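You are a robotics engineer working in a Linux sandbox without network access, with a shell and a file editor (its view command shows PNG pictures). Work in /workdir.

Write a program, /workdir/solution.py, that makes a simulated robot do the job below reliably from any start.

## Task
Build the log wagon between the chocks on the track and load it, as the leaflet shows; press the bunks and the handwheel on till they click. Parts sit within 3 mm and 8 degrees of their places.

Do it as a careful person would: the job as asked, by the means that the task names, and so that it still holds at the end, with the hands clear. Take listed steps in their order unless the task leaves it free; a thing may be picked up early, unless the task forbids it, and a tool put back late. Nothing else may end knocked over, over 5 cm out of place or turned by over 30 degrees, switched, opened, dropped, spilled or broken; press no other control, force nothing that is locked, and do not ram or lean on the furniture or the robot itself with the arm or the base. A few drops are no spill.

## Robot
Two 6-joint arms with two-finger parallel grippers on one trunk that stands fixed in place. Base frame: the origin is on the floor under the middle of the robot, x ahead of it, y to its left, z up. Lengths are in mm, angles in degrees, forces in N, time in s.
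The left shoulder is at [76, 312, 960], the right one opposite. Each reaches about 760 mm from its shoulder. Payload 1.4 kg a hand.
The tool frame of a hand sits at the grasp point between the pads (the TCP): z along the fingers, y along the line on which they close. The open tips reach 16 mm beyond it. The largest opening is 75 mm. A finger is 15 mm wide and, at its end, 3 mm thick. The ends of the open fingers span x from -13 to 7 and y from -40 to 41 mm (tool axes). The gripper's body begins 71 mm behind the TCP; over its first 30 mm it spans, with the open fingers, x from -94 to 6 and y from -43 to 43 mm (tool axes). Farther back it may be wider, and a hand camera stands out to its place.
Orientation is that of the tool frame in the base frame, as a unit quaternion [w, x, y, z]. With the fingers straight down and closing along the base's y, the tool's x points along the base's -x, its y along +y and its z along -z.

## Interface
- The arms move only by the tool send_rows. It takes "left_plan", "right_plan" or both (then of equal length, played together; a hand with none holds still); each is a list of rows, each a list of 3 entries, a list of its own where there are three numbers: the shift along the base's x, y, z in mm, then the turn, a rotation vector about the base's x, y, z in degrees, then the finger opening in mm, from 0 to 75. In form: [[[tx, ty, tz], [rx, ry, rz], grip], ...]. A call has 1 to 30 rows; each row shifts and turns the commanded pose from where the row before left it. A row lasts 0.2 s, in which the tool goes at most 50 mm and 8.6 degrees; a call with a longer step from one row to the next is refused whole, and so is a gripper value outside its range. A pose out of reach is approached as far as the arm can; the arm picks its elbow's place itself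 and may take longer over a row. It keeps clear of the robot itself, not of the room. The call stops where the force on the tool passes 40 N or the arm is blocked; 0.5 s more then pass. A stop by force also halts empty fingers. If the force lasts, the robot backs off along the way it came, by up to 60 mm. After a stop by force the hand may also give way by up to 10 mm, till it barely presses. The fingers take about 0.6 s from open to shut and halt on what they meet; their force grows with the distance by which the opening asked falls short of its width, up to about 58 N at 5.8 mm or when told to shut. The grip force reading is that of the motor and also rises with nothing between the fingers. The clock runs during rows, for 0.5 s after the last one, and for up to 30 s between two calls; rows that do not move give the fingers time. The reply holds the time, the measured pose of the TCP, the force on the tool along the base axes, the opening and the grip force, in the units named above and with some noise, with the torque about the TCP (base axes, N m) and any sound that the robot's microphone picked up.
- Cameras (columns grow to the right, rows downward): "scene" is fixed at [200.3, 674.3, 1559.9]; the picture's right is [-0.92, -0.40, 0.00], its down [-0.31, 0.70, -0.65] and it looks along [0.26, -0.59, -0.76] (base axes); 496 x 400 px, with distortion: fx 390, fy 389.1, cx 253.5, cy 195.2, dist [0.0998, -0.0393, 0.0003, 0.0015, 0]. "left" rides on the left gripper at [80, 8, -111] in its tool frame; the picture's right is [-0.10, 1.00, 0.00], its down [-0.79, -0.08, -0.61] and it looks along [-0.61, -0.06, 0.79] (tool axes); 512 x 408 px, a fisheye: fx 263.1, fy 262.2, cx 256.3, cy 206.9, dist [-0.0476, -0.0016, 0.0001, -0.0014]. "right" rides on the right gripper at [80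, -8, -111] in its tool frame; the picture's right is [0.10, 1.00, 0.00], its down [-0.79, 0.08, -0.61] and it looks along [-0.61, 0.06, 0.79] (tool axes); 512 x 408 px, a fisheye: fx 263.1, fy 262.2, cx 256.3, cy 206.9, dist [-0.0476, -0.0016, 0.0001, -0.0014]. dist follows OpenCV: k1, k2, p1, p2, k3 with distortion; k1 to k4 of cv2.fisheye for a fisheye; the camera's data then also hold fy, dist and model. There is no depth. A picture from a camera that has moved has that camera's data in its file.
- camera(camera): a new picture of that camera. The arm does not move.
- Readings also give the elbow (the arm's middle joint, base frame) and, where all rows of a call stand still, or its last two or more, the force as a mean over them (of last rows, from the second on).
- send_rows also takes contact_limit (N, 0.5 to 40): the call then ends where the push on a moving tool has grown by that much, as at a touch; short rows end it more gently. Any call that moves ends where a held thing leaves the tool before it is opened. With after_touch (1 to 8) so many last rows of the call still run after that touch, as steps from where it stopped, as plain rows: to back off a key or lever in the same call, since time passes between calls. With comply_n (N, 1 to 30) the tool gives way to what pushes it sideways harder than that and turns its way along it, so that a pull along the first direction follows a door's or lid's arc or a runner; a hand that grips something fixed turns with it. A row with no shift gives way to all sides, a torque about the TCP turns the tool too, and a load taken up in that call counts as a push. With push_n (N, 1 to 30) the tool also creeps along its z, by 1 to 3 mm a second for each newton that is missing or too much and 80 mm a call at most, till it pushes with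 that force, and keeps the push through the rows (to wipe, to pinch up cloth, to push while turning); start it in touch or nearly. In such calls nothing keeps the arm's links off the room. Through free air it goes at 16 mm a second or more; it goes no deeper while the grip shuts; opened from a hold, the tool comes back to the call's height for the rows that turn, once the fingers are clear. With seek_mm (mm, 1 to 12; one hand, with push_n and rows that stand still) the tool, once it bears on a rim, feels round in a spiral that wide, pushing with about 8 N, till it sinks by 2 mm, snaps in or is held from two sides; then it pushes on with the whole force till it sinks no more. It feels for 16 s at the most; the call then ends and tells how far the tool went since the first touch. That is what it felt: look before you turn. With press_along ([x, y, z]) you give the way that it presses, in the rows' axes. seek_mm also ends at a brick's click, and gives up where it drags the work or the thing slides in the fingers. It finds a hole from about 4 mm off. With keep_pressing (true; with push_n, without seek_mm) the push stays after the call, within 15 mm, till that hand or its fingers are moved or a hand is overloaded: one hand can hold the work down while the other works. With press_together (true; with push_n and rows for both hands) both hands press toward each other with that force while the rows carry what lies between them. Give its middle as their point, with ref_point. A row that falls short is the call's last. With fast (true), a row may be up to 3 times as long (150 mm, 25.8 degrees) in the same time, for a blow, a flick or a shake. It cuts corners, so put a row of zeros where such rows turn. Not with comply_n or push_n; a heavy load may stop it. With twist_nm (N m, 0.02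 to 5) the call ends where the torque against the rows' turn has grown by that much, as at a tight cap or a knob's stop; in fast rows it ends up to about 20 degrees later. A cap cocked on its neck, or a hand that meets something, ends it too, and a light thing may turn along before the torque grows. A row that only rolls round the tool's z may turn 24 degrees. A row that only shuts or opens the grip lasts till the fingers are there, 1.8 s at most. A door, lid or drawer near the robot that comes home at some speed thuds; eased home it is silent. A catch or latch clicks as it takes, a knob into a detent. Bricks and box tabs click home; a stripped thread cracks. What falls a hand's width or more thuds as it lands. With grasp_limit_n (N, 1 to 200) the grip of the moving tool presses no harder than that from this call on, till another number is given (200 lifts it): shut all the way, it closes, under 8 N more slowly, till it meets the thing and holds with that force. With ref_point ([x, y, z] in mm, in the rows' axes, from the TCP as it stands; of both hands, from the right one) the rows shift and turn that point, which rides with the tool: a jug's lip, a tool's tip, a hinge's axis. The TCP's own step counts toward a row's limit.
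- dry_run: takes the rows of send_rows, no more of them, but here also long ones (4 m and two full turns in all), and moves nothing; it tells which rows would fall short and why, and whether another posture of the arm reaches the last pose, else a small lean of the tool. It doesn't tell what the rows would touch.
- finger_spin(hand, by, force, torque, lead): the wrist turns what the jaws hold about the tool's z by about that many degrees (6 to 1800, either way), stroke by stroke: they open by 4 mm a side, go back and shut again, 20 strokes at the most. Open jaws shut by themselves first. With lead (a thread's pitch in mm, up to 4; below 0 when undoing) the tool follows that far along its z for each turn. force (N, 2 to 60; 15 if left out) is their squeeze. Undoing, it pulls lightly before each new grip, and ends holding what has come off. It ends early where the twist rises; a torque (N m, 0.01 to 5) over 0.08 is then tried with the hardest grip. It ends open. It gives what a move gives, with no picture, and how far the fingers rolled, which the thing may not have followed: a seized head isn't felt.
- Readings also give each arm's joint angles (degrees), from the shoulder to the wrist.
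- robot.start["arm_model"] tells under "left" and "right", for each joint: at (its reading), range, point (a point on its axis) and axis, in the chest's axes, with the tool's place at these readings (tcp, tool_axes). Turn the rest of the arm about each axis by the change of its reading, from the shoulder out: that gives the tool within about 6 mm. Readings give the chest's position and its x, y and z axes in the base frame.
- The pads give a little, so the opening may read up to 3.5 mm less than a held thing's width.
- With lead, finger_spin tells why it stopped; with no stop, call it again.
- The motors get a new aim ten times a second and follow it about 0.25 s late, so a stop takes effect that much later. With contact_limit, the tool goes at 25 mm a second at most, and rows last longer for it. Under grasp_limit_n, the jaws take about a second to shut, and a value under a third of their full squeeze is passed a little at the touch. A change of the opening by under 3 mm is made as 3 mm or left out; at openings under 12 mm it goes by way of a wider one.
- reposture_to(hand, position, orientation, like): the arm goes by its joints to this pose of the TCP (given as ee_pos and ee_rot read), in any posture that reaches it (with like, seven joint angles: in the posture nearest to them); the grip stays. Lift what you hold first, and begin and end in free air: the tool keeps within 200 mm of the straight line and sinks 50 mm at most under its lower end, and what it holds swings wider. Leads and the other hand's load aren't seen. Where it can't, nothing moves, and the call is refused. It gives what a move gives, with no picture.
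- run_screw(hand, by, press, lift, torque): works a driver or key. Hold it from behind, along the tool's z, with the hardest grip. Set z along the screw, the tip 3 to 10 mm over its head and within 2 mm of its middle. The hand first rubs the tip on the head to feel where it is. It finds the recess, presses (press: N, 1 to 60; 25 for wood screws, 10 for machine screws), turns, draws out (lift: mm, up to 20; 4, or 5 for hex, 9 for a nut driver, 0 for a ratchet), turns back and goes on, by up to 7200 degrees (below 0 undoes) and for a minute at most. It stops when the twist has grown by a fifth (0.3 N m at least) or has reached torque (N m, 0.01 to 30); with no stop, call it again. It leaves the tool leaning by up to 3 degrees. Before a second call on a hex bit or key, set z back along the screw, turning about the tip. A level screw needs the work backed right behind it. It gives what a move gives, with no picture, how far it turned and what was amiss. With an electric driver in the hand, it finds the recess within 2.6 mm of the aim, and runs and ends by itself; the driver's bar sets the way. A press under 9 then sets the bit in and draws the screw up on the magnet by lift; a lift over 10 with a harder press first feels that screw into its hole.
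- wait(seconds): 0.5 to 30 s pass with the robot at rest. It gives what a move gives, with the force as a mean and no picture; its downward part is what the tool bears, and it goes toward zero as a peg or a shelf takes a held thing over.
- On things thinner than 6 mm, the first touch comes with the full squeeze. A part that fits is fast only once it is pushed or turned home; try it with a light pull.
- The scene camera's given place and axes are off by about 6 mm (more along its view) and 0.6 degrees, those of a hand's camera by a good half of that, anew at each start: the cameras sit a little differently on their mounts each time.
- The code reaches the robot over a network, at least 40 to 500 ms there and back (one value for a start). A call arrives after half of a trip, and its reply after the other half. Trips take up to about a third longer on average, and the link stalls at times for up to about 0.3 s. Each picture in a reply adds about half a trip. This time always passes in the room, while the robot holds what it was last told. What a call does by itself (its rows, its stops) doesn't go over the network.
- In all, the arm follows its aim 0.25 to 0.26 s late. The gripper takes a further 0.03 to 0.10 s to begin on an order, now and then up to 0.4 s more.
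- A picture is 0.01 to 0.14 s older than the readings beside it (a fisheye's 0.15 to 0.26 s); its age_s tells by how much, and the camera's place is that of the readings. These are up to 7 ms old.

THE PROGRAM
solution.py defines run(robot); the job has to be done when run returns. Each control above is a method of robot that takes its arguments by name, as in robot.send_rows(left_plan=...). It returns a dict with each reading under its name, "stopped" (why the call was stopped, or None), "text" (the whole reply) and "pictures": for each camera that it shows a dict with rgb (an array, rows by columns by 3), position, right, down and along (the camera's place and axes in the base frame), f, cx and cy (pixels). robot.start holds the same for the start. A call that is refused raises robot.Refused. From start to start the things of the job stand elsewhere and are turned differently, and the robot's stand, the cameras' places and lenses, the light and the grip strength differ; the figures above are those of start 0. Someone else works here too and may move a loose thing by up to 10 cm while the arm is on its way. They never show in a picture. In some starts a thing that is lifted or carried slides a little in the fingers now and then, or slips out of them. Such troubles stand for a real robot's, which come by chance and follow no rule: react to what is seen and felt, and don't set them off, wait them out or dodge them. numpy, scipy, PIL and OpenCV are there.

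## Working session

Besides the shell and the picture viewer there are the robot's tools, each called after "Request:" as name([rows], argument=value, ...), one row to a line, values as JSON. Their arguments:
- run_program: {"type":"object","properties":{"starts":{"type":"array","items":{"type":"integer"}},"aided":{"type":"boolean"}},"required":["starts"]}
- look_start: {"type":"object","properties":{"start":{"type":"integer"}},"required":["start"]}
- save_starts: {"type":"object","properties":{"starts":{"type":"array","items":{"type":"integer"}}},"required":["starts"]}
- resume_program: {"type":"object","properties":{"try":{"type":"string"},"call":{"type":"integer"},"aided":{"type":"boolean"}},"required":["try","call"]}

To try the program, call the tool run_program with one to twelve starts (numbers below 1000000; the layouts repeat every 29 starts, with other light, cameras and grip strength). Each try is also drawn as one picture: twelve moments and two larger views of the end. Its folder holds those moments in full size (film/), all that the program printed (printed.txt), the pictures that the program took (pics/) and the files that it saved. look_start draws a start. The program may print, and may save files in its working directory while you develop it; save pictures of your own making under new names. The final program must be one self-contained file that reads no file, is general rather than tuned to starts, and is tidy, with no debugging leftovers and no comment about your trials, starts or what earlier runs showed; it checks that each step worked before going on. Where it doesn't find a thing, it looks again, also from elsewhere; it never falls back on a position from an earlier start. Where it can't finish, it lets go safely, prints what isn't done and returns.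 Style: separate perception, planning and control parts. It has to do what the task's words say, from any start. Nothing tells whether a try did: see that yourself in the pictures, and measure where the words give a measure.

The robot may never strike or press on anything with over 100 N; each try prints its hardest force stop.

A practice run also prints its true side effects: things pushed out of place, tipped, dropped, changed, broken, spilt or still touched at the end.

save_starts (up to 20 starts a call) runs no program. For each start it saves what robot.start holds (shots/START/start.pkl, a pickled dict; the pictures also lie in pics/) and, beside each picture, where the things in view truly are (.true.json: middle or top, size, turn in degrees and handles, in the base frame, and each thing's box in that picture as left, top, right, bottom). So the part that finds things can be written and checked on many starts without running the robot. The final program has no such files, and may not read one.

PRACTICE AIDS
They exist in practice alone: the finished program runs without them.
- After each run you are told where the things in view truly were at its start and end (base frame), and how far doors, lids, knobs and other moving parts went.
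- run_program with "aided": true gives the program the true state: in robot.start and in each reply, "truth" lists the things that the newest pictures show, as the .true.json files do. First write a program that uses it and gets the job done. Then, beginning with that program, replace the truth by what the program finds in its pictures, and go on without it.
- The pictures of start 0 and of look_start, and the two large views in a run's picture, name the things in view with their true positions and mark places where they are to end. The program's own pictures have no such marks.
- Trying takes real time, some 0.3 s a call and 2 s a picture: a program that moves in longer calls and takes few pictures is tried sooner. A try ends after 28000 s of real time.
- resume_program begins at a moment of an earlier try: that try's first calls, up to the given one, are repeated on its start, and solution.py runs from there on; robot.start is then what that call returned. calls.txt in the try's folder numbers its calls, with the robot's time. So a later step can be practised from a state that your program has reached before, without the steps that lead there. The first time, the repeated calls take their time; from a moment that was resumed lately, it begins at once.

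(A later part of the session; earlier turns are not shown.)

View /workdir/v/a.png

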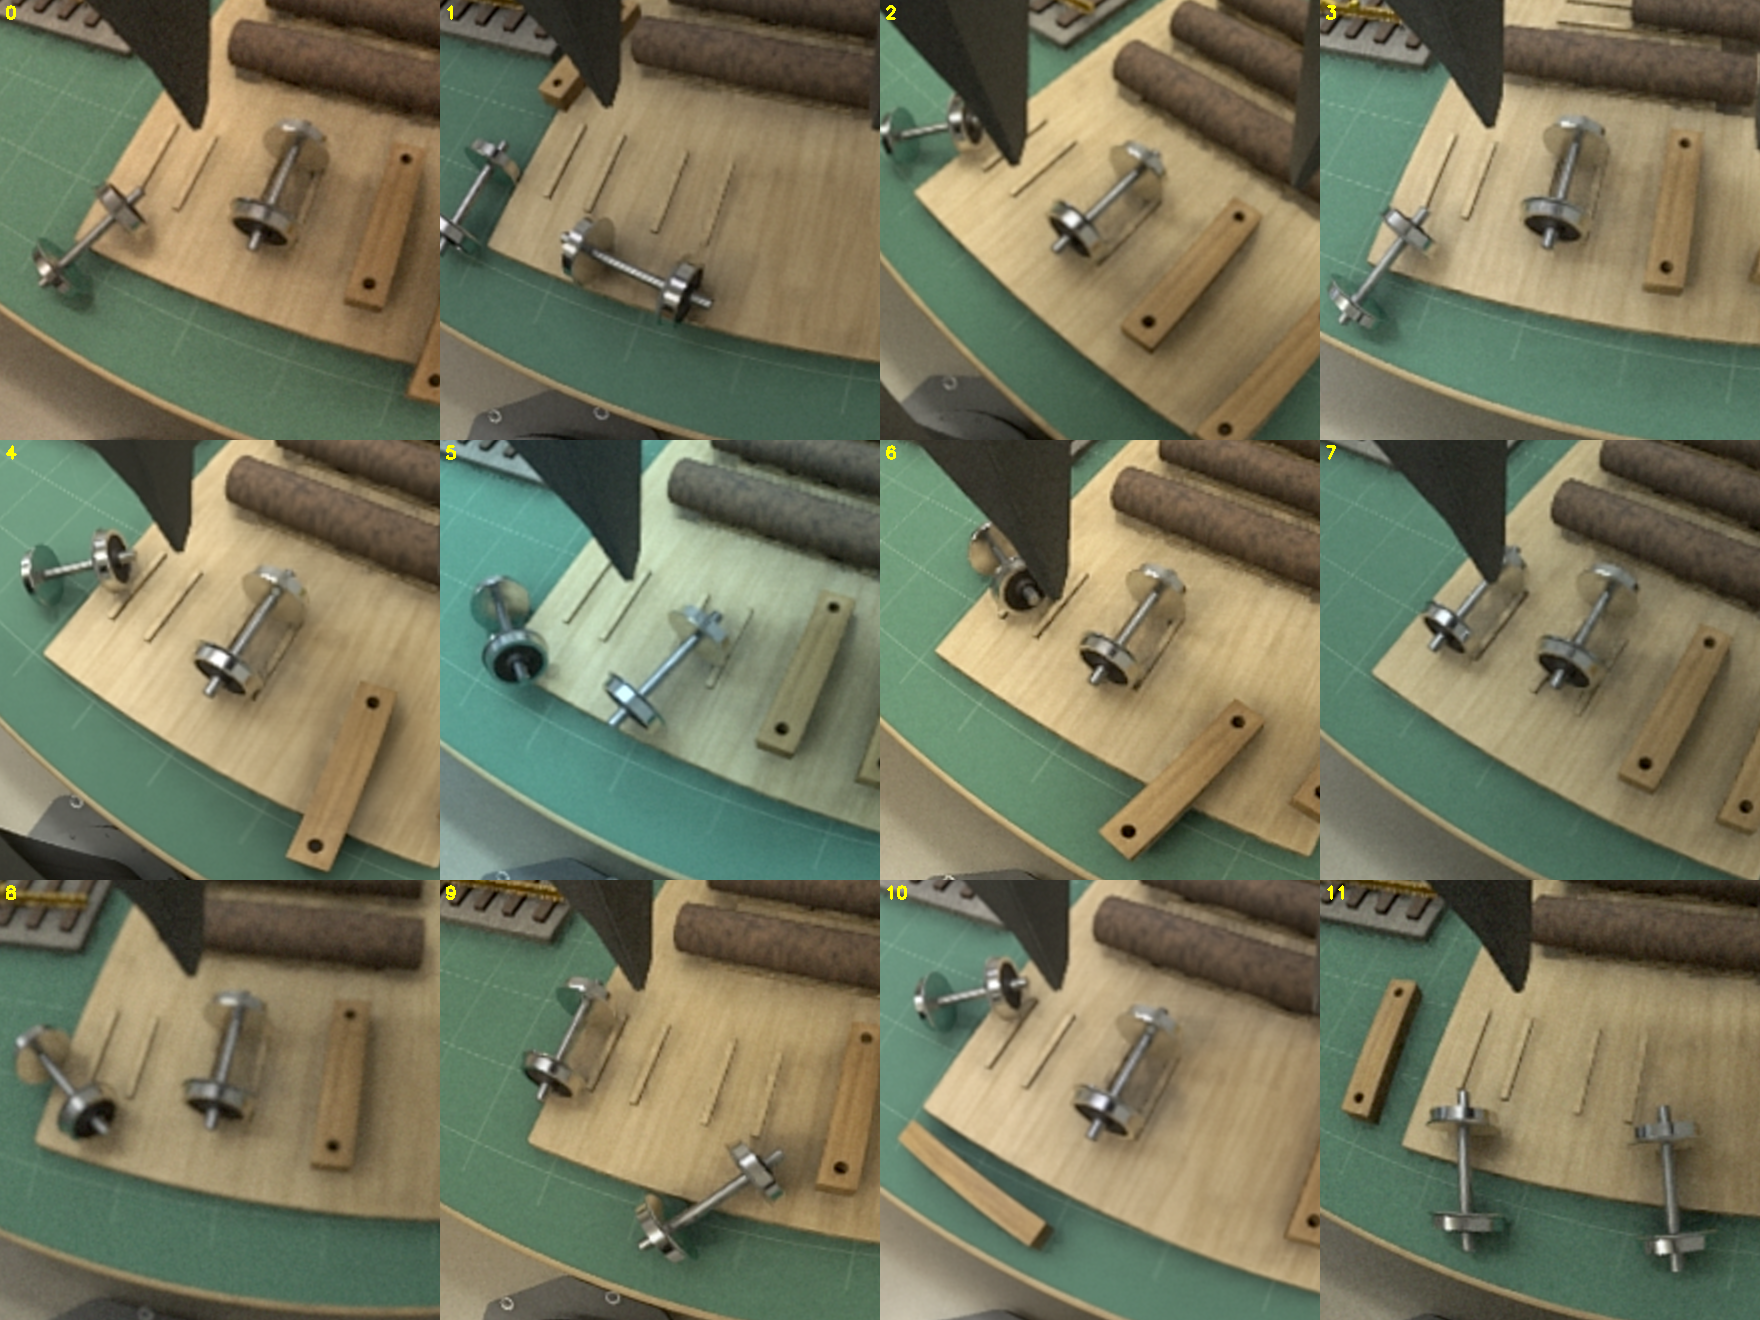

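```bash
cd /workdir; wc -l src/* dev/*; cat src/00_head.py src/05_solids.py src/10_camera.py
```

```text
    98 src/00_head.py
   141 src/05_solids.py
   170 src/10_camera.py
    45 src/12_fingers.py
   127 src/15_fit.py
    57 src/16_register.py
   155 src/20_parts.py
   144 src/30_arm.py
   147 src/40_paths.py
    76 src/42_grasps.py
   151 src/50_hand.py
    18 dev/cam0.py
    34 dev/data.py
    26 dev/ex1.py
    21 dev/ex2.py
    36 dev/ex3.py
    22 dev/ex4.py
    47 dev/ex5.py
    77 dev/ex_base.py
    41 dev/fitarm.py
    29 dev/kin0.py
     3 dev/load.py
    69 dev/m_finger.py
    15 dev/m_frame.py
    40 dev/m_rest.py
     7 dev/mk.sh
     8 dev/mont.py
     9 dev/poses007.pkl
    27 dev/reg.py
    20 dev/reg2.py
    54 dev/v7.py
  1914 total
"""Builds the log wagon on the chocked track and loads it, as the leaflet shows.

Perception registers each hand picture to the grid of the cutting mat and fits models of the parts to it.
Planning chooses grasps that the arms can reach at both the pick and the place, clear of everything else.
Control drives the soft arms by their readings and checks each step. Lengths in mm, angles in degrees.
"""
import collections
import copy
import itertools

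import cv2
import numpy as np
from scipy import linalg, ndimage
from scipy.spatial.transform import Rotation

# ======================================================================================================
# Geometry
# ======================================================================================================

EX, EY, EZ = np.eye(3)


def unit(v):
    v = np.asarray(v, float)
    return v / (np.linalg.norm(v, axis=-1, keepdims=True) + 1e-12)


def turn(rotvec_rad):
    return cv2.Rodrigues(np.asarray(rotvec_rad, float))[0]


def turns(axis, radians):
    """Rotation matrices about one unit axis, for an array of angles."""
    cross = np.cross(np.eye(3), axis)
    angle = np.asarray(radians, float)[..., None, None]
    return np.eye(3) + np.sin(angle) * cross + (1 - np.cos(angle)) * (cross @ cross)


def about(axis, degrees):
    return turn(unit(axis) * np.radians(degrees))


def rotvec(rot):
    return Rotation.from_matrix(rot).as_rotvec()


def pose(position=(0, 0, 0), rot=None):
    t = np.eye(4)
    t[:3, 3] = position
    if rot is not None:
        t[:3, :3] = rot
    return t


def flat_pose(x, y, z, yaw=0.0):
    return pose((x, y, z), about(EZ, yaw))


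def spun(axis, degrees):
    return pose(rot=about(axis, degrees))


def inverse(t):
    return pose(-t[:3, :3].T @ t[:3, 3], t[:3, :3].T)


def apply(t, points):
    return np.asarray(points, float) @ t[:3, :3].T + t[:3, 3]


def shifted(t, shift):
    return pose(t[:3, 3] + shift, t[:3, :3])


def nudged(t, step):
    """The pose shifted by step[:3] and turned about its own origin by the rotation vector step[3:] (rad)."""
    return pose(t[:3, 3] + step[:3], turn(step[3:]) @ t[:3, :3])


def difference(a, b):
    """The step that nudges pose b into pose a."""
    return np.r_[a[:3, 3] - b[:3, 3], rotvec(a[:3, :3] @ b[:3, :3].T)]


def gap(a, b):
    """Distance (mm) and angle (degrees) between two poses."""
    step = difference(a, b)
    return np.linalg.norm(step[:3]), np.degrees(np.linalg.norm(step[3:]))


def yaw_of(t):
    return np.degrees(np.arctan2(t[1, 0], t[0, 0]))


def wrapped(value, period=360.0):
    return (value + period / 2) % period - period / 2


class Solids:
    """A body made of boxes and cylinders (round about their own z)."""

    def __init__(self, poses=(), halves=(), round_=()):
        self.poses = np.array(poses, float).reshape(-1, 4, 4)
        self.halves = np.array(halves, float).reshape(-1, 3)
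        self.round = np.array(round_, bool).reshape(-1)

    def __add__(self, other):
        return Solids(np.concatenate([self.poses, other.poses]), np.concatenate([self.halves, other.halves]),
                      np.concatenate([self.round, other.round]))

    def __len__(self):
        return len(self.round)

    def at(self, t):
        return Solids(t @ self.poses, self.halves, self.round)

    def near(self, point, radius):
        keep = self.distances(np.array([point]))[0] < radius
        return Solids(self.poses[keep], self.halves[keep], self.round[keep])

    def _local(self, points):
        rots = self.poses[:, :3, :3]
        flat = points @ rots.transpose(1, 0, 2).reshape(3, -1)
        return flat.reshape(len(points), -1, 3) - np.einsum("mi,mij->mj", self.poses[:, :3, 3], rots)

    def distances(self, points):
        """Signed distance of each point from each solid."""
        local = self._local(points)
        over = np.abs(local) - self.halves
        over[:, self.round, 0] = np.hypot(local[:, self.round, 0], local[:, self.round, 1]) - self.halves[self.round, 0]
        over[:, self.round, 1] = -1e3
        return np.sqrt((np.maximum(over, 0) ** 2).sum(2)) + np.minimum(over.max(2), 0)

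    def distance(self, points):
        return self.distances(points).min(1) if len(self) else np.full(len(points), 1e3)

    def hides(self, points, eye, skin=0.25):
        """Whether the line of sight from the eye to each point passes through the body."""
        if not len(self) or not len(points):
            return np.zeros(len(points), bool)
        start, half = self._local(points), self.halves - skin
        step = self._local(eye[None]) - start
        step[np.abs(step) < 1e-9] = 1e-9
        a, b = (-half - start) / step, (half - start) / step
        enter, leave = np.minimum(a, b).max(2), np.maximum(a, b).min(2)
        s, d = start[:, self.round, :2], step[:, self.round, :2]
        dd, sd = (d * d).sum(2), (s * d).sum(2)
        square = sd * sd - dd * ((s * s).sum(2) - half[self.round, 0] ** 2)
        root = np.sqrt(np.maximum(square, 0))
        enter[:, self.round] = np.maximum(enter[:, self.round], np.where(square > 0, (-sd - root) / dd, 2))
        leave[:, self.round] = np.minimum(leave[:, self.round], (-sd + root) / dd)
        return ((enter < leave) & (leave > 0) & (enter < 1)).any(1)


def box(x, y, z):
    """A box between the given (low, high) bounds."""
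    low, high = np.sort(np.array([x, y, z], float), 1).T
    return Solids([pose((low + high) / 2)], [(high - low) / 2], [False])


def cylinder(a, b, radius):
    a, b = np.array(a, float), np.array(b, float)
    z = unit(b - a)
    x = unit(np.cross(EY if abs(z[1]) < 0.9 else EZ, z))
    return Solids([pose((a + b) / 2, np.array([x, np.cross(z, x), z]).T)],
                  [(radius, radius, np.linalg.norm(b - a) / 2)], [True])


def union(bodies):
    return sum(bodies, Solids())


def spaced(half, step):
    count = max(2, int(round(2 * half / step)))
    return ((np.arange(count) + 0.5) / count * 2 - 1) * half


def circle(centre, radius, step, rot=np.eye(3)):
    """Points round a circle about rot's z, and their outward normals."""
    angle = spaced(np.pi, min(step / radius, 0.45))
    outward = np.c_[np.cos(angle), np.sin(angle), 0 * angle] @ rot.T
    return centre + radius * outward, outward


def sharp_edges(body, step):
    """Points on the solids' sharp edges, each with the normals of its two faces."""
    found = []
    for t, half, is_round in zip(body.poses, body.halves, body.round):
        axes = t[:3, :3].T
        for sign in (-1, 1) if is_round else ():
            points, outward = circle(t[:3, 3] + sign * half[2] * axes[2], half[0], step, t[:3, :3])
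            found.append(np.stack(np.broadcast_arrays(points, outward, sign * axes[2]), 1))
        for k, a, b in () if is_round else itertools.product(range(3), (-1, 1), (-1, 1)):
            i, j = (k + 1) % 3, (k + 2) % 3
            points = t[:3, 3] + a * half[i] * axes[i] + b * half[j] * axes[j] + np.outer(spaced(half[k], step), axes[k])
            found.append(np.stack(np.broadcast_arrays(points, a * axes[i], b * axes[j]), 1))
    return np.concatenate(found)


class Shape:
    """A rigid thing as the cameras see it: its body, and the lines that show on it."""

    def __init__(self, body, step=3.0, drawn=None, rings=()):
        self.body, self.step = body, step
        self.drawn = body if drawn is None else drawn
        edges = sharp_edges(self.drawn, step)
        point, one, other = edges.transpose(1, 0, 2)
        free = [body.distance(point + 0.3 * (a * one + b * other)) > 0 for a, b in ((1, -1), (-1, 1), (1, 1))]
        self.kept = (free[0] == free[1]) & free[2]
        edges = edges[self.kept]
        lines = [np.stack([edges[:, 0], np.cross(edges[:, 1], edges[:, 2]), edges[:, 1], edges[:, 2]], 1)]
        for centre, radius, normal in rings:
            rot = cylinder((0, 0, 0), normal, 1).poses[0, :3, :3]
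            points, outward = circle(np.array(centre, float), radius, step / 2, rot)
            lines.append(np.stack(np.broadcast_arrays(points, np.cross(rot[:, 2], outward), rot[:, 2], rot[:, 2]), 1))
        self.lines = np.concatenate(lines)
        self.hull = sharp_edges(body, 8.0)[:, 0]

    def outline(self, eye):
        """Points and directions of the lines that the eye (given in the shape's axes) sees."""
        points, tangents, one, other = self.lines.transpose(1, 0, 2)
        sight = unit(eye - points)
        facing = np.maximum((sight * one).sum(1), (sight * other).sum(1)) > 0.1
        points, tangents = [points[facing]], [tangents[facing]]
        for t, half in zip(self.drawn.poses[self.drawn.round], self.drawn.halves[self.drawn.round]):
            x, y, _ = (eye - t[:3, 3]) @ t[:3, :3]
            if half[2] < 1.5 or np.hypot(x, y) < 1.5 * half[0]:
                continue
            along = spaced(half[2], self.step)
            for side in (-1, 1):
                angle = np.arctan2(y, x) + side * np.arccos(half[0] / np.hypot(x, y))
                rim = t[:3, 3] + half[0] * (np.cos(angle) * t[:3, 0] + np.sin(angle) * t[:3, 1])
                points.append(rim + np.outer(along, t[:3, 2]))
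                tangents.append(np.tile(t[:3, 2], (len(along), 1)))
        points, tangents = np.concatenate(points), np.concatenate(tangents)
        seen = ~self.body.hides(points, eye) & (np.abs((unit(eye - points) * tangents).sum(1)) < 0.95)
        return points[seen], tangents[seen]


# ======================================================================================================
# Perception: pictures, and where they were taken from
# ======================================================================================================

MAT_Z = 742.0
GRID = 50.0


class Lens:
    def __init__(self, picture):
        self.focal = np.array([picture["f"], picture.get("fy", picture["f"])], float)
        self.centre = np.array([picture["cx"], picture["cy"]], float)
        self.dist = np.array(picture.get("dist", np.zeros(5)), float)
        self.fisheye = picture.get("model") == "fisheye"
        self.height, self.width = picture["rgb"].shape[:2]
        u, v = np.meshgrid(np.arange(self.width), np.arange(self.height))
        self.pixel_rays = self.rays(np.stack([u, v], -1).reshape(-1, 2)).reshape(self.height, self.width, 3)

    def _radial(self, t):
        d, t2 = self.dist, t * t
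        return t * (1 + t2 * (d[0] + t2 * (d[1] + t2 * (d[2] + t2 * d[3]))))

    def project(self, points):
        """Pixels of points given in the camera's axes."""
        if self.fisheye:
            r = np.hypot(points[..., 0], points[..., 1]) + 1e-9
            scale = self._radial(np.minimum(np.arctan2(r, points[..., 2]), 1.6)) / r
            return points[..., :2] * scale[..., None] * self.focal + self.centre
        depth = np.maximum(points[..., 2], 1.0)
        a, b, d = points[..., 0] / depth, points[..., 1] / depth, self.dist
        r2 = np.minimum(a * a + b * b, 1.5)
        k = 1 + r2 * (d[0] + r2 * (d[1] + r2 * d[4]))
        x = a * k + 2 * d[2] * a * b + d[3] * (r2 + 2 * a * a)
        y = b * k + d[2] * (r2 + 2 * b * b) + 2 * d[3] * a * b
        return np.stack([x, y], -1) * self.focal + self.centre

    def rays(self, pixels):
        """Unit rays, in the camera's axes, through pixels."""
        xy = (np.asarray(pixels, float) - self.centre) / self.focal
        if self.fisheye:
            r = np.linalg.norm(xy, axis=-1) + 1e-9
            angles = np.linspace(0, 1.6, 800)
            t = np.interp(r, self._radial(angles), angles)
            return np.c_[xy * (np.sin(t) / r)[:, None], np.cos(t)]
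        flat = cv2.undistortPoints(xy.reshape(-1, 1, 2), np.eye(3), self.dist)[:, 0]
        return unit(np.c_[flat, np.ones(len(flat))])


class View:
    """One picture with the camera's pose in the room."""

    def __init__(self, picture, lens, opening):
        self.lens, self.fingers = lens, Fingers(opening)
        self.mount, self.covariance, self.share = np.eye(4), np.eye(6), 0.0
        self.rgb = np.ascontiguousarray(picture["rgb"])
        axes = np.array([picture["right"], picture["down"], picture["along"]], float).T
        self.pose = pose(picture["position"], Rotation.from_matrix(axes).as_matrix())
        self.tone = cv2.GaussianBlur(self.rgb.astype(np.float32), (0, 0), 0.6)
        self.noise = 0.4 + 1.2 * float(np.median(np.abs(np.diff(self.tone[60:340, 100:400], axis=1))))
        smooth = cv2.GaussianBlur(self.rgb.astype(np.float32), (0, 0), 1.0) + 4
        red, green, blue = np.log(smooth).transpose(2, 0, 1)
        mat = (green - red > 0.17) & (green - blue > 0.03) & (smooth[..., 1] > 28)
        self.mat = cv2.morphologyEx(mat.astype(np.uint8), cv2.MORPH_OPEN, np.ones((3, 3), np.uint8)) > 0

    def project(self, points):
        return self.lens.project((np.asarray(points, float) - self.pose[:3, 3]) @ self.pose[:3, :3])

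    def shows(self, pixels):
        inside = (pixels > 5).all(-1) & (pixels < [self.lens.width - 6, self.lens.height - 6]).all(-1)
        return inside & (np.linalg.norm((pixels - self.lens.centre) / self.lens.focal, axis=-1) < 0.96)

    @property
    def tool(self):
        return self.pose @ inverse(self.mount)

    def fingers_hide(self, points):
        return self.fingers.hide(apply(inverse(self.tool), points), self.mount[:3, 3])

    def on_plane(self, pixels, z):
        rays = self.lens.rays(pixels) @ self.pose[:3, :3].T
        return self.pose[:3, 3] + rays * ((z - self.pose[2, 3]) / np.minimum(rays[:, 2], -1e-3))[:, None]


def grid_marks(view):
    """Points on the mat's light lines: their rays, the rays' change along the line, and their weights."""
    closed = cv2.morphologyEx(view.mat.astype(np.uint8), cv2.MORPH_CLOSE, np.ones((3, 3), np.uint8))
    inner = cv2.erode(closed, np.ones((9, 9), np.uint8), borderValue=0) > 0
    if inner.sum() < 1500:
        return None
    light = np.log(view.rgb.astype(np.float32) @ np.float32([0.45, 0.35, 0.2]) + 6)
    smooth = cv2.GaussianBlur(light, (0, 0), 1.1)
    gx, gy = (cv2.Sobel(smooth, cv2.CV_32F, *d, ksize=1) / 2 for d in ((1, 0), (0, 1)))
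    xx, yy = (cv2.Sobel(smooth, cv2.CV_32F, *d, ksize=1) for d in ((2, 0), (0, 2)))
    xy = cv2.Sobel(gx, cv2.CV_32F, 0, 1, ksize=1) / 2
    tensor = [cv2.GaussianBlur(a * inner, (0, 0), 3.0) for a in (gx * gx, gx * gy, gy * gy)]
    across = 0.5 * np.arctan2(2 * tensor[1], tensor[0] - tensor[2])
    clean = np.hypot(2 * tensor[1], tensor[0] - tensor[2]) / (tensor[0] + tensor[2] + 1e-12)
    c, s = np.cos(across), np.sin(across)
    bend = -(xx * c * c + 2 * xy * c * s + yy * s * s)
    offset = (gx * c + gy * s) / np.maximum(bend, 1e-6)
    noise = 1.48 * np.median(np.abs(bend[inner]))
    v, u = np.nonzero(inner & (bend > 2.5 * noise) & (np.abs(offset) < 0.6) & (clean > 0.45))
    if len(u) < 80:
        return None
    normal = np.c_[c[v, u], s[v, u]]
    pixels = np.c_[u, v] + normal * offset[v, u, None]
    rays = view.lens.rays(pixels)
    along = view.lens.rays(pixels + normal[:, ::-1] * [-1, 1]) - rays
    return rays, unit(along), np.minimum(bend[v, u] / (5 * noise), 1.0) * clean[v, u]


def level_by_lines(marks, rot):
    """The camera's turn that makes the marks run along the mat's two axes."""
    rays, along, weight = marks
    planes = np.cross(rays, along)
    for width in (0.2, 0.12, 0.08, 0.05, 0.04, 0.03):
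        n, r = planes @ rot.T, rays @ rot.T
        lever = np.sqrt(1.001 - r[:, :2] ** 2)
        axis = np.argmin(np.abs(n[:, :2]) / lever, 1)
        rows = np.arange(len(n))
        error = n[rows, axis] / lever[rows, axis]
        jac = np.cross(n, np.eye(3)[axis]) / lever[rows, axis, None]
        w = weight * (r[:, 2] < -0.25) / (1 + (error / width) ** 2) ** 2
        rot = turn(-np.linalg.solve(jac.T @ (jac * w[:, None]) + 0.5 * np.eye(3), jac.T @ (w * error))) @ rot
    return rot


def fit_grid(marks, camera, origin, widths, expected, prior):
    """Fits the camera's pose so that the marks fall on the grid's lines.

    Gives the pose, the information that the marks add and the share of the marks that agree."""
    rays, along, weight = marks
    rows = np.arange(len(rays))
    for width in widths:
        r = rays @ camera[:3, :3].T
        n = np.cross(r, along @ camera[:3, :3].T)
        runs = np.argmin(np.abs(n[:, :2]) / np.sqrt(1.001 - r[:, :2] ** 2), 1)
        reach = (MAT_Z - camera[2, 3]) / np.minimum(r[:, 2], -0.05)
        level = (camera[:3, 3] + r * reach[:, None])[rows, 1 - runs] - origin[1 - runs]
        slope = np.eye(3)[1 - runs] - EZ * (r[rows, 1 - runs] / np.minimum(r[:, 2], -0.05))[:, None]
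        per_pixel = np.linalg.norm(slope, axis=1) * reach / 260
        error = wrapped(level, GRID) / per_pixel
        jac = np.c_[slope, np.cross(r * reach[:, None], slope)] / per_pixel[:, None]
        usable = weight * (per_pixel < 4.0) * (r[:, 2] < -0.2)
        w = usable * np.clip(1 - (error / (3 * width)) ** 2, 0, 1) ** 2
        information = jac.T @ (jac * w[:, None])
        pull = prior @ difference(camera, expected)
        camera = nudged(camera, -np.linalg.solve(information + prior, jac.T @ (w * error) + pull))
    return camera, information, (usable * (np.abs(error) < 0.8)).sum() / (usable.sum() + 20)


def search_grid(marks, camera, origin):
    """A first guess of the camera's place over the grid, and of the grid's origin if that is not known."""
    rays, along, weight = marks
    r = rays @ camera[:3, :3].T
    n = np.cross(r, along @ camera[:3, :3].T)
    runs = np.argmin(np.abs(n[:, :2]) / np.sqrt(1.001 - r[:, :2] ** 2), 1)
    flat = r[:, :2] / -np.minimum(r[:, 2], -0.05)[:, None]
    weight = weight / (1 + (flat ** 2).sum(1)) ** 1.5
    heights = camera[2, 3] - MAT_Z + np.arange(-22, 22.1, 1.0)
    waves = np.stack([np.exp(2j * np.pi / GRID * np.outer(heights, flat[runs != k, k])) @ weight[runs != k]
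                      for k in (0, 1)], 1)
    best = np.argmax(np.abs(waves).sum(1))
    line = camera[:2, 3] + np.angle(waves[best]) * GRID / (2 * np.pi)
    if origin is None:
        origin = line
    shift = np.r_[wrapped(origin - line, GRID), MAT_Z + heights[best] - camera[2, 3]]
    return shifted(camera, shift), origin
```

```bash
cd /workdir; cat src/12_fingers.py src/15_fit.py src/16_register.py
```

```text
class Fingers:
    """The two fingers as their own camera sees them, in the tool's axes."""

    # Straight stretches of a finger's silhouette: two ends as (x, distance from the pad's plane, z), and a count.
    STRETCHES = (((-10.7, -0.1, 9.0), (-30.5, 0.85, -12.2), 14), ((6.7, 3.1, 11.6), (6.4, 6.9, -9.5), 8),
                 ((6.3, 8.9, -15.8), (6.4, 19.8, -42.2), 10), ((5.9, 1.1, 15.5), (5.9, 1.4, 15.5), 2))
    # The finger's section at several z: the x of its slanted edge, and its thickness.
    Z = (-62.0, -52.0, -42.0, -27.0, -12.0, 11.0, 16.0)
    BACK = (-95.0, -95.0, -77.0, -50.0, -31.0, -9.5, -4.5)
    THICK = (26.0, 24.0, 20.0, 13.6, 7.4, 3.2, 2.4)
    FRONT = 6.5

    def __init__(self, opening):
        self.opening = opening

    def outline(self, eye):
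        points, tangents = [], []
        for side, (a, b, count) in itertools.product((-1, 1), self.STRETCHES):
            a, b = (np.array([x, side * (y + self.opening / 2), z]) for x, y, z in (a, b))
            points.append(np.linspace(a, b, count))
            tangents.append(np.tile(unit(b - a), (count, 1)))
        return np.concatenate(points), np.concatenate(tangents)

    def hide(self, points, eye, margin=1.2):
        """Whether the fingers or the gripper's body stand between the eye and each point."""
        hidden = np.zeros(len(points), bool)
        if not len(points):
            return hidden
        sight = points - eye
        with np.errstate(divide="ignore", invalid="ignore"):
            shares = [(self.FRONT - eye[0]) / sight[:, 0]]
            shares += [(side * (self.opening / 2 + 0.3) - eye[1]) / sight[:, 1] for side in (-1, 1)]
            for k, share in enumerate(shares):
                x, y, z = (eye + share[:, None] * sight).T
                ahead = (share > 0) & (share < 1)
                pad = margin if k == 0 else 0.0
                off = np.abs(y) - self.opening / 2
                hidden |= (ahead & (z < self.Z[-1] + margin) & (x < self.FRONT + margin) & (off > -pad)
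                           & (x > np.interp(z, self.Z, self.BACK) - 3 * margin)
                           & (off < np.interp(z, self.Z, self.THICK) + margin))
                if k == 0:
                    hidden |= ahead & (z < self.Z[0] + 4) & (np.abs(y) < self.opening / 2 + 40)
        return hidden | (sight[:, 2] < -0.5 * sight[:, 0])


# ======================================================================================================
# Perception: fitting shapes to the edges in pictures
# ======================================================================================================

def sample(image, pixels):
    """The image's values at an array of pixels that has two dimensions."""
    pixels = pixels.astype(np.float32)
    return cv2.remap(image, pixels[..., 0], pixels[..., 1], cv2.INTER_LINEAR, borderMode=cv2.BORDER_REPLICATE)


def in_picture(view, points, tangents):
    """Pixels and unit normals of lines in the picture, and which of them the picture shows."""
    pixels = view.project(points)
    normals = unit(view.project(points + 0.5 * tangents) - pixels)[:, ::-1] * [-1, 1]
    return pixels, normals, view.shows(pixels)


def nearest_edges(view, pixels, normals, reach):
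    """How far along each normal the likeliest edge lies (px), and how clear it is (0 to 1)."""
    offsets = np.arange(-reach - 1, reach + 1.01, 0.5)
    line = pixels[:, None] + offsets[:, None] * normals[:, None]
    side = normals[:, None, ::-1] * [-1, 1]
    profile = sum(sample(view.tone, line + k * side) for k in (-1, 0, 1)) / 3
    slope = np.linalg.norm(profile[:, 2:] - profile[:, :-2], axis=2)
    strength = slope / (0.03 * profile[:, 1:-1].mean(2) + view.noise)
    offsets, middle = offsets[2:-2], slope[:, 1:-1]
    peak = (middle >= slope[:, :-2]) & (middle > slope[:, 2:])
    merit = peak * np.sqrt(strength[:, 1:-1]) * np.exp(-(offsets / reach) ** 2)
    best, rows = merit.argmax(1), np.arange(len(pixels))
    a, b, c = slope[rows, best], slope[rows, best + 1], slope[rows, best + 2]
    fine = 0.25 * (a - c) / np.minimum(a - 2 * b + c, -1e-6)
    clear = np.clip((strength[rows, best + 1] - 0.7) / 1.8, 0, 1) * (merit[rows, best] > 0)
    return offsets[best] + np.clip(fine, -0.3, 0.3), clear


def pixel_jacobian(view, points, pixels, normals, pivot):
    """How far lines move along their normals (px) when their points are nudged about the pivot."""
    moved = view.project(points[:, None] + 0.1 * np.eye(3)) - pixels[:, None]
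    gradient = (moved * normals[:, None]).sum(2) / 0.1
    return np.c_[gradient, np.cross(points - pivot, gradient)]


def visible_lines(shape, t, view, screens=None):
    """The lines of a shape at pose t that the view shows: points, pixels and normals."""
    eye = view.pose[:3, 3]
    points, tangents = shape.outline(apply(inverse(t), eye))
    points, tangents = apply(t, points), tangents @ t[:3, :3].T
    pixels, normals, shown = in_picture(view, points, tangents)
    if screens is not None:
        shown &= ~screens.hides(points, eye, skin=-0.4)
    if not isinstance(shape, Fingers):
        shown &= ~view.fingers_hide(points)
    return points[shown], pixels[shown], normals[shown]


def spread_prior(spread, rot=np.eye(3)):
    """Information matrix from standard deviations (mm, degrees) along the axes of rot."""
    weights = 1 / (np.array(spread, float) * [1, 1, 1, *[np.pi / 180] * 3]) ** 2
    both = np.kron(np.eye(2), rot)
    return both @ np.diag(weights) @ both.T


class Fit:
    """A fitted pose, with the share of the shape's lines that the pictures bear out."""

    def __init__(self, t, support=0.0, count=0, information=np.zeros((6, 6))):
        self.pose, self.support, self.count, self.information = t, support, count, information


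def edge_terms(shape, t, view, reach, screens):
    """For each visible line: how it moves with the shape, how far off its edge lies, and how clear that is."""
    points, pixels, normals = visible_lines(shape, t, view, screens)
    if not len(points):
        return np.zeros((0, 6)), np.zeros(0), np.zeros(0)
    return pixel_jacobian(view, points, pixels, normals, t[:3, 3]), *nearest_edges(view, pixels, normals, reach)


def robust_step(jac, offset, clear, reach, prior, pull):
    """The step that brings the lines onto their edges, the information gained, and the lines' support."""
    step = np.zeros(len(prior))
    for width in (reach, 0.5 * reach, 0.3 * reach):
        weight = clear / (1 + ((offset - jac @ step) / width) ** 2) ** 2
        information = jac.T @ (jac * weight[:, None])
        step = np.linalg.solve(information + prior, jac.T @ (weight * offset) + pull)
    return step, information, (clear * np.exp(-((offset - jac @ step) / 0.8) ** 2)).sum() / (len(offset) + 5)


def fit_shape(shape, t, views, prior, reaches=(5, 4, 3, 2, 1.5, 1.5), screens=None, anchor=None):
    """Moves the shape onto the edges of the views, held by the prior at the anchor (or where it began)."""
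    anchor = t if anchor is None else anchor
    result = Fit(t)
    for reach in reaches:
        jac, offset, clear = map(np.concatenate, zip(*(edge_terms(shape, t, view, reach, screens) for view in views)))
        if len(offset) < 8:
            return Fit(t)
        step, information, support = robust_step(jac, offset, clear, reach, prior, prior @ difference(anchor, t))
        t = nudged(t, step)
        result = Fit(t, support, len(offset), information)
    return result


def fit_together(shape, t, views, prior, reaches=(5, 4, 3, 2, 1.5, 1.5), screens=None):
    """As fit_shape, but the cameras give way too, as far as they are unsure. Also gives the views so moved."""
    moved = [copy.copy(view) for view in views]
    anchor, result = t, Fit(t)
    priors = linalg.block_diag(prior, *(np.linalg.inv(view.covariance) for view in views))
    for reach in reaches:
        terms = []
        for k, view in enumerate(moved):
            jac, offset, clear = edge_terms(shape, t, view, reach, screens)
            wide = np.zeros((len(jac), len(priors)))
            wide[:, :6] = jac
            wide[:, 6 * k + 6:6 * k + 12] = -jac
            wide[:, 6 * k + 9:6 * k + 12] -= np.cross(t[:3, 3] - view.pose[:3, 3], jac[:, :3])
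            terms.append((wide, offset, clear))
        jac, offset, clear = map(np.concatenate, zip(*terms))
        if len(offset) < 8:
            return Fit(t), views
        pull = np.concatenate([difference(anchor, t), *(difference(a.pose, b.pose) for a, b in zip(views, moved))])
        step, information, support = robust_step(jac, offset, clear, reach, priors, priors @ pull)
        covariance = np.linalg.inv(information + priors)
        t = nudged(t, step[:6])
        for k, view in enumerate(moved):
            own = slice(6 * k + 6, 6 * k + 12)
            view.pose, view.covariance = nudged(view.pose, step[own]), covariance[own, own]
        result = Fit(t, support, len(offset), np.linalg.inv(covariance[:6, :6]) - prior)
    return result, moved
# ======================================================================================================
# Perception: placing each picture in the room
# ======================================================================================================

STEADY = np.diag(np.r_[[0.12] * 3, np.radians([0.03] * 3)] ** 2)


def measure_mount(views, nominal):
    """The camera's pose on the gripper, from the fingers' silhouettes; None if they don't show well."""
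    fits, prior = [], spread_prior([4, 4, 4, 0.2, 0.2, 0.2])
    in_tool = [copy.copy(view) for view in views]
    for view in in_tool:
        view.pose = nominal
    for across, down in itertools.product((-4, 0, 4), repeat=2):
        first = pose(nominal[:3, :2] @ [across, down])
        fits.append(fit_shape(views[0].fingers, first, in_tool, prior, anchor=np.eye(4)))
    best = max(fits, key=lambda fit: fit.support)
    return inverse(best.pose) @ nominal if best.support > 0.5 else None


def combined(prior, information):
    """The covariance left by a prior and a picture, no picture being trusted beyond its own steadiness."""
    return np.linalg.inv(prior + np.linalg.solve(np.eye(6) + information @ STEADY, information))


def register(view, expected, covariance, origin):
    """Places the view by the mat's grid, or else where it was expected. Gives the grid's origin, if known."""
    def turned_to(rot):
        twist = rotvec(rot @ expected[:3, :3].T)
        return nudged(expected, covariance[:, 3:] @ np.linalg.solve(covariance[3:, 3:], twist))

    view.pose, view.covariance, view.share = expected, covariance, 0.0
    marks = grid_marks(view)
    if marks is None:
        return origin
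    widths, prior, fits = (4, 3, 2, 1.5, 1, 0.7, 0.5, 0.5), np.linalg.inv(covariance), []
    if origin is not None:
        fits.append((*fit_grid(marks, expected, origin, widths, expected, prior), origin))
    if not fits or fits[0][2] < 0.75:
        levelled = level_by_lines(marks, expected[:3, :3])
        for rot in (levelled, *(about(axis, 2.5 * s) @ levelled for axis in (EX, EY) for s in (-1, 1))):
            guess, corner = search_grid(marks, turned_to(rot), origin)
            fits.append((*fit_grid(marks, guess, corner, widths, guess, prior / 4), corner))
            if fits[-1][2] > 0.75:
                break
    camera, information, share, corner = max(fits, key=lambda fit: fit[2])
    slip = (turned_to(camera[:3, :3]) - camera)[:2, 3]
    if origin is None:
        corner = corner + slip
    else:
        slip -= wrapped(slip, GRID)
    camera = shifted(camera, np.r_[slip, 0])
    surprise = difference(camera, expected)
    if share < 0.6 or surprise @ prior @ surprise > 150:
        return origin
    view.pose, view.covariance, view.share = camera, combined(prior, information), share
    return corner
```

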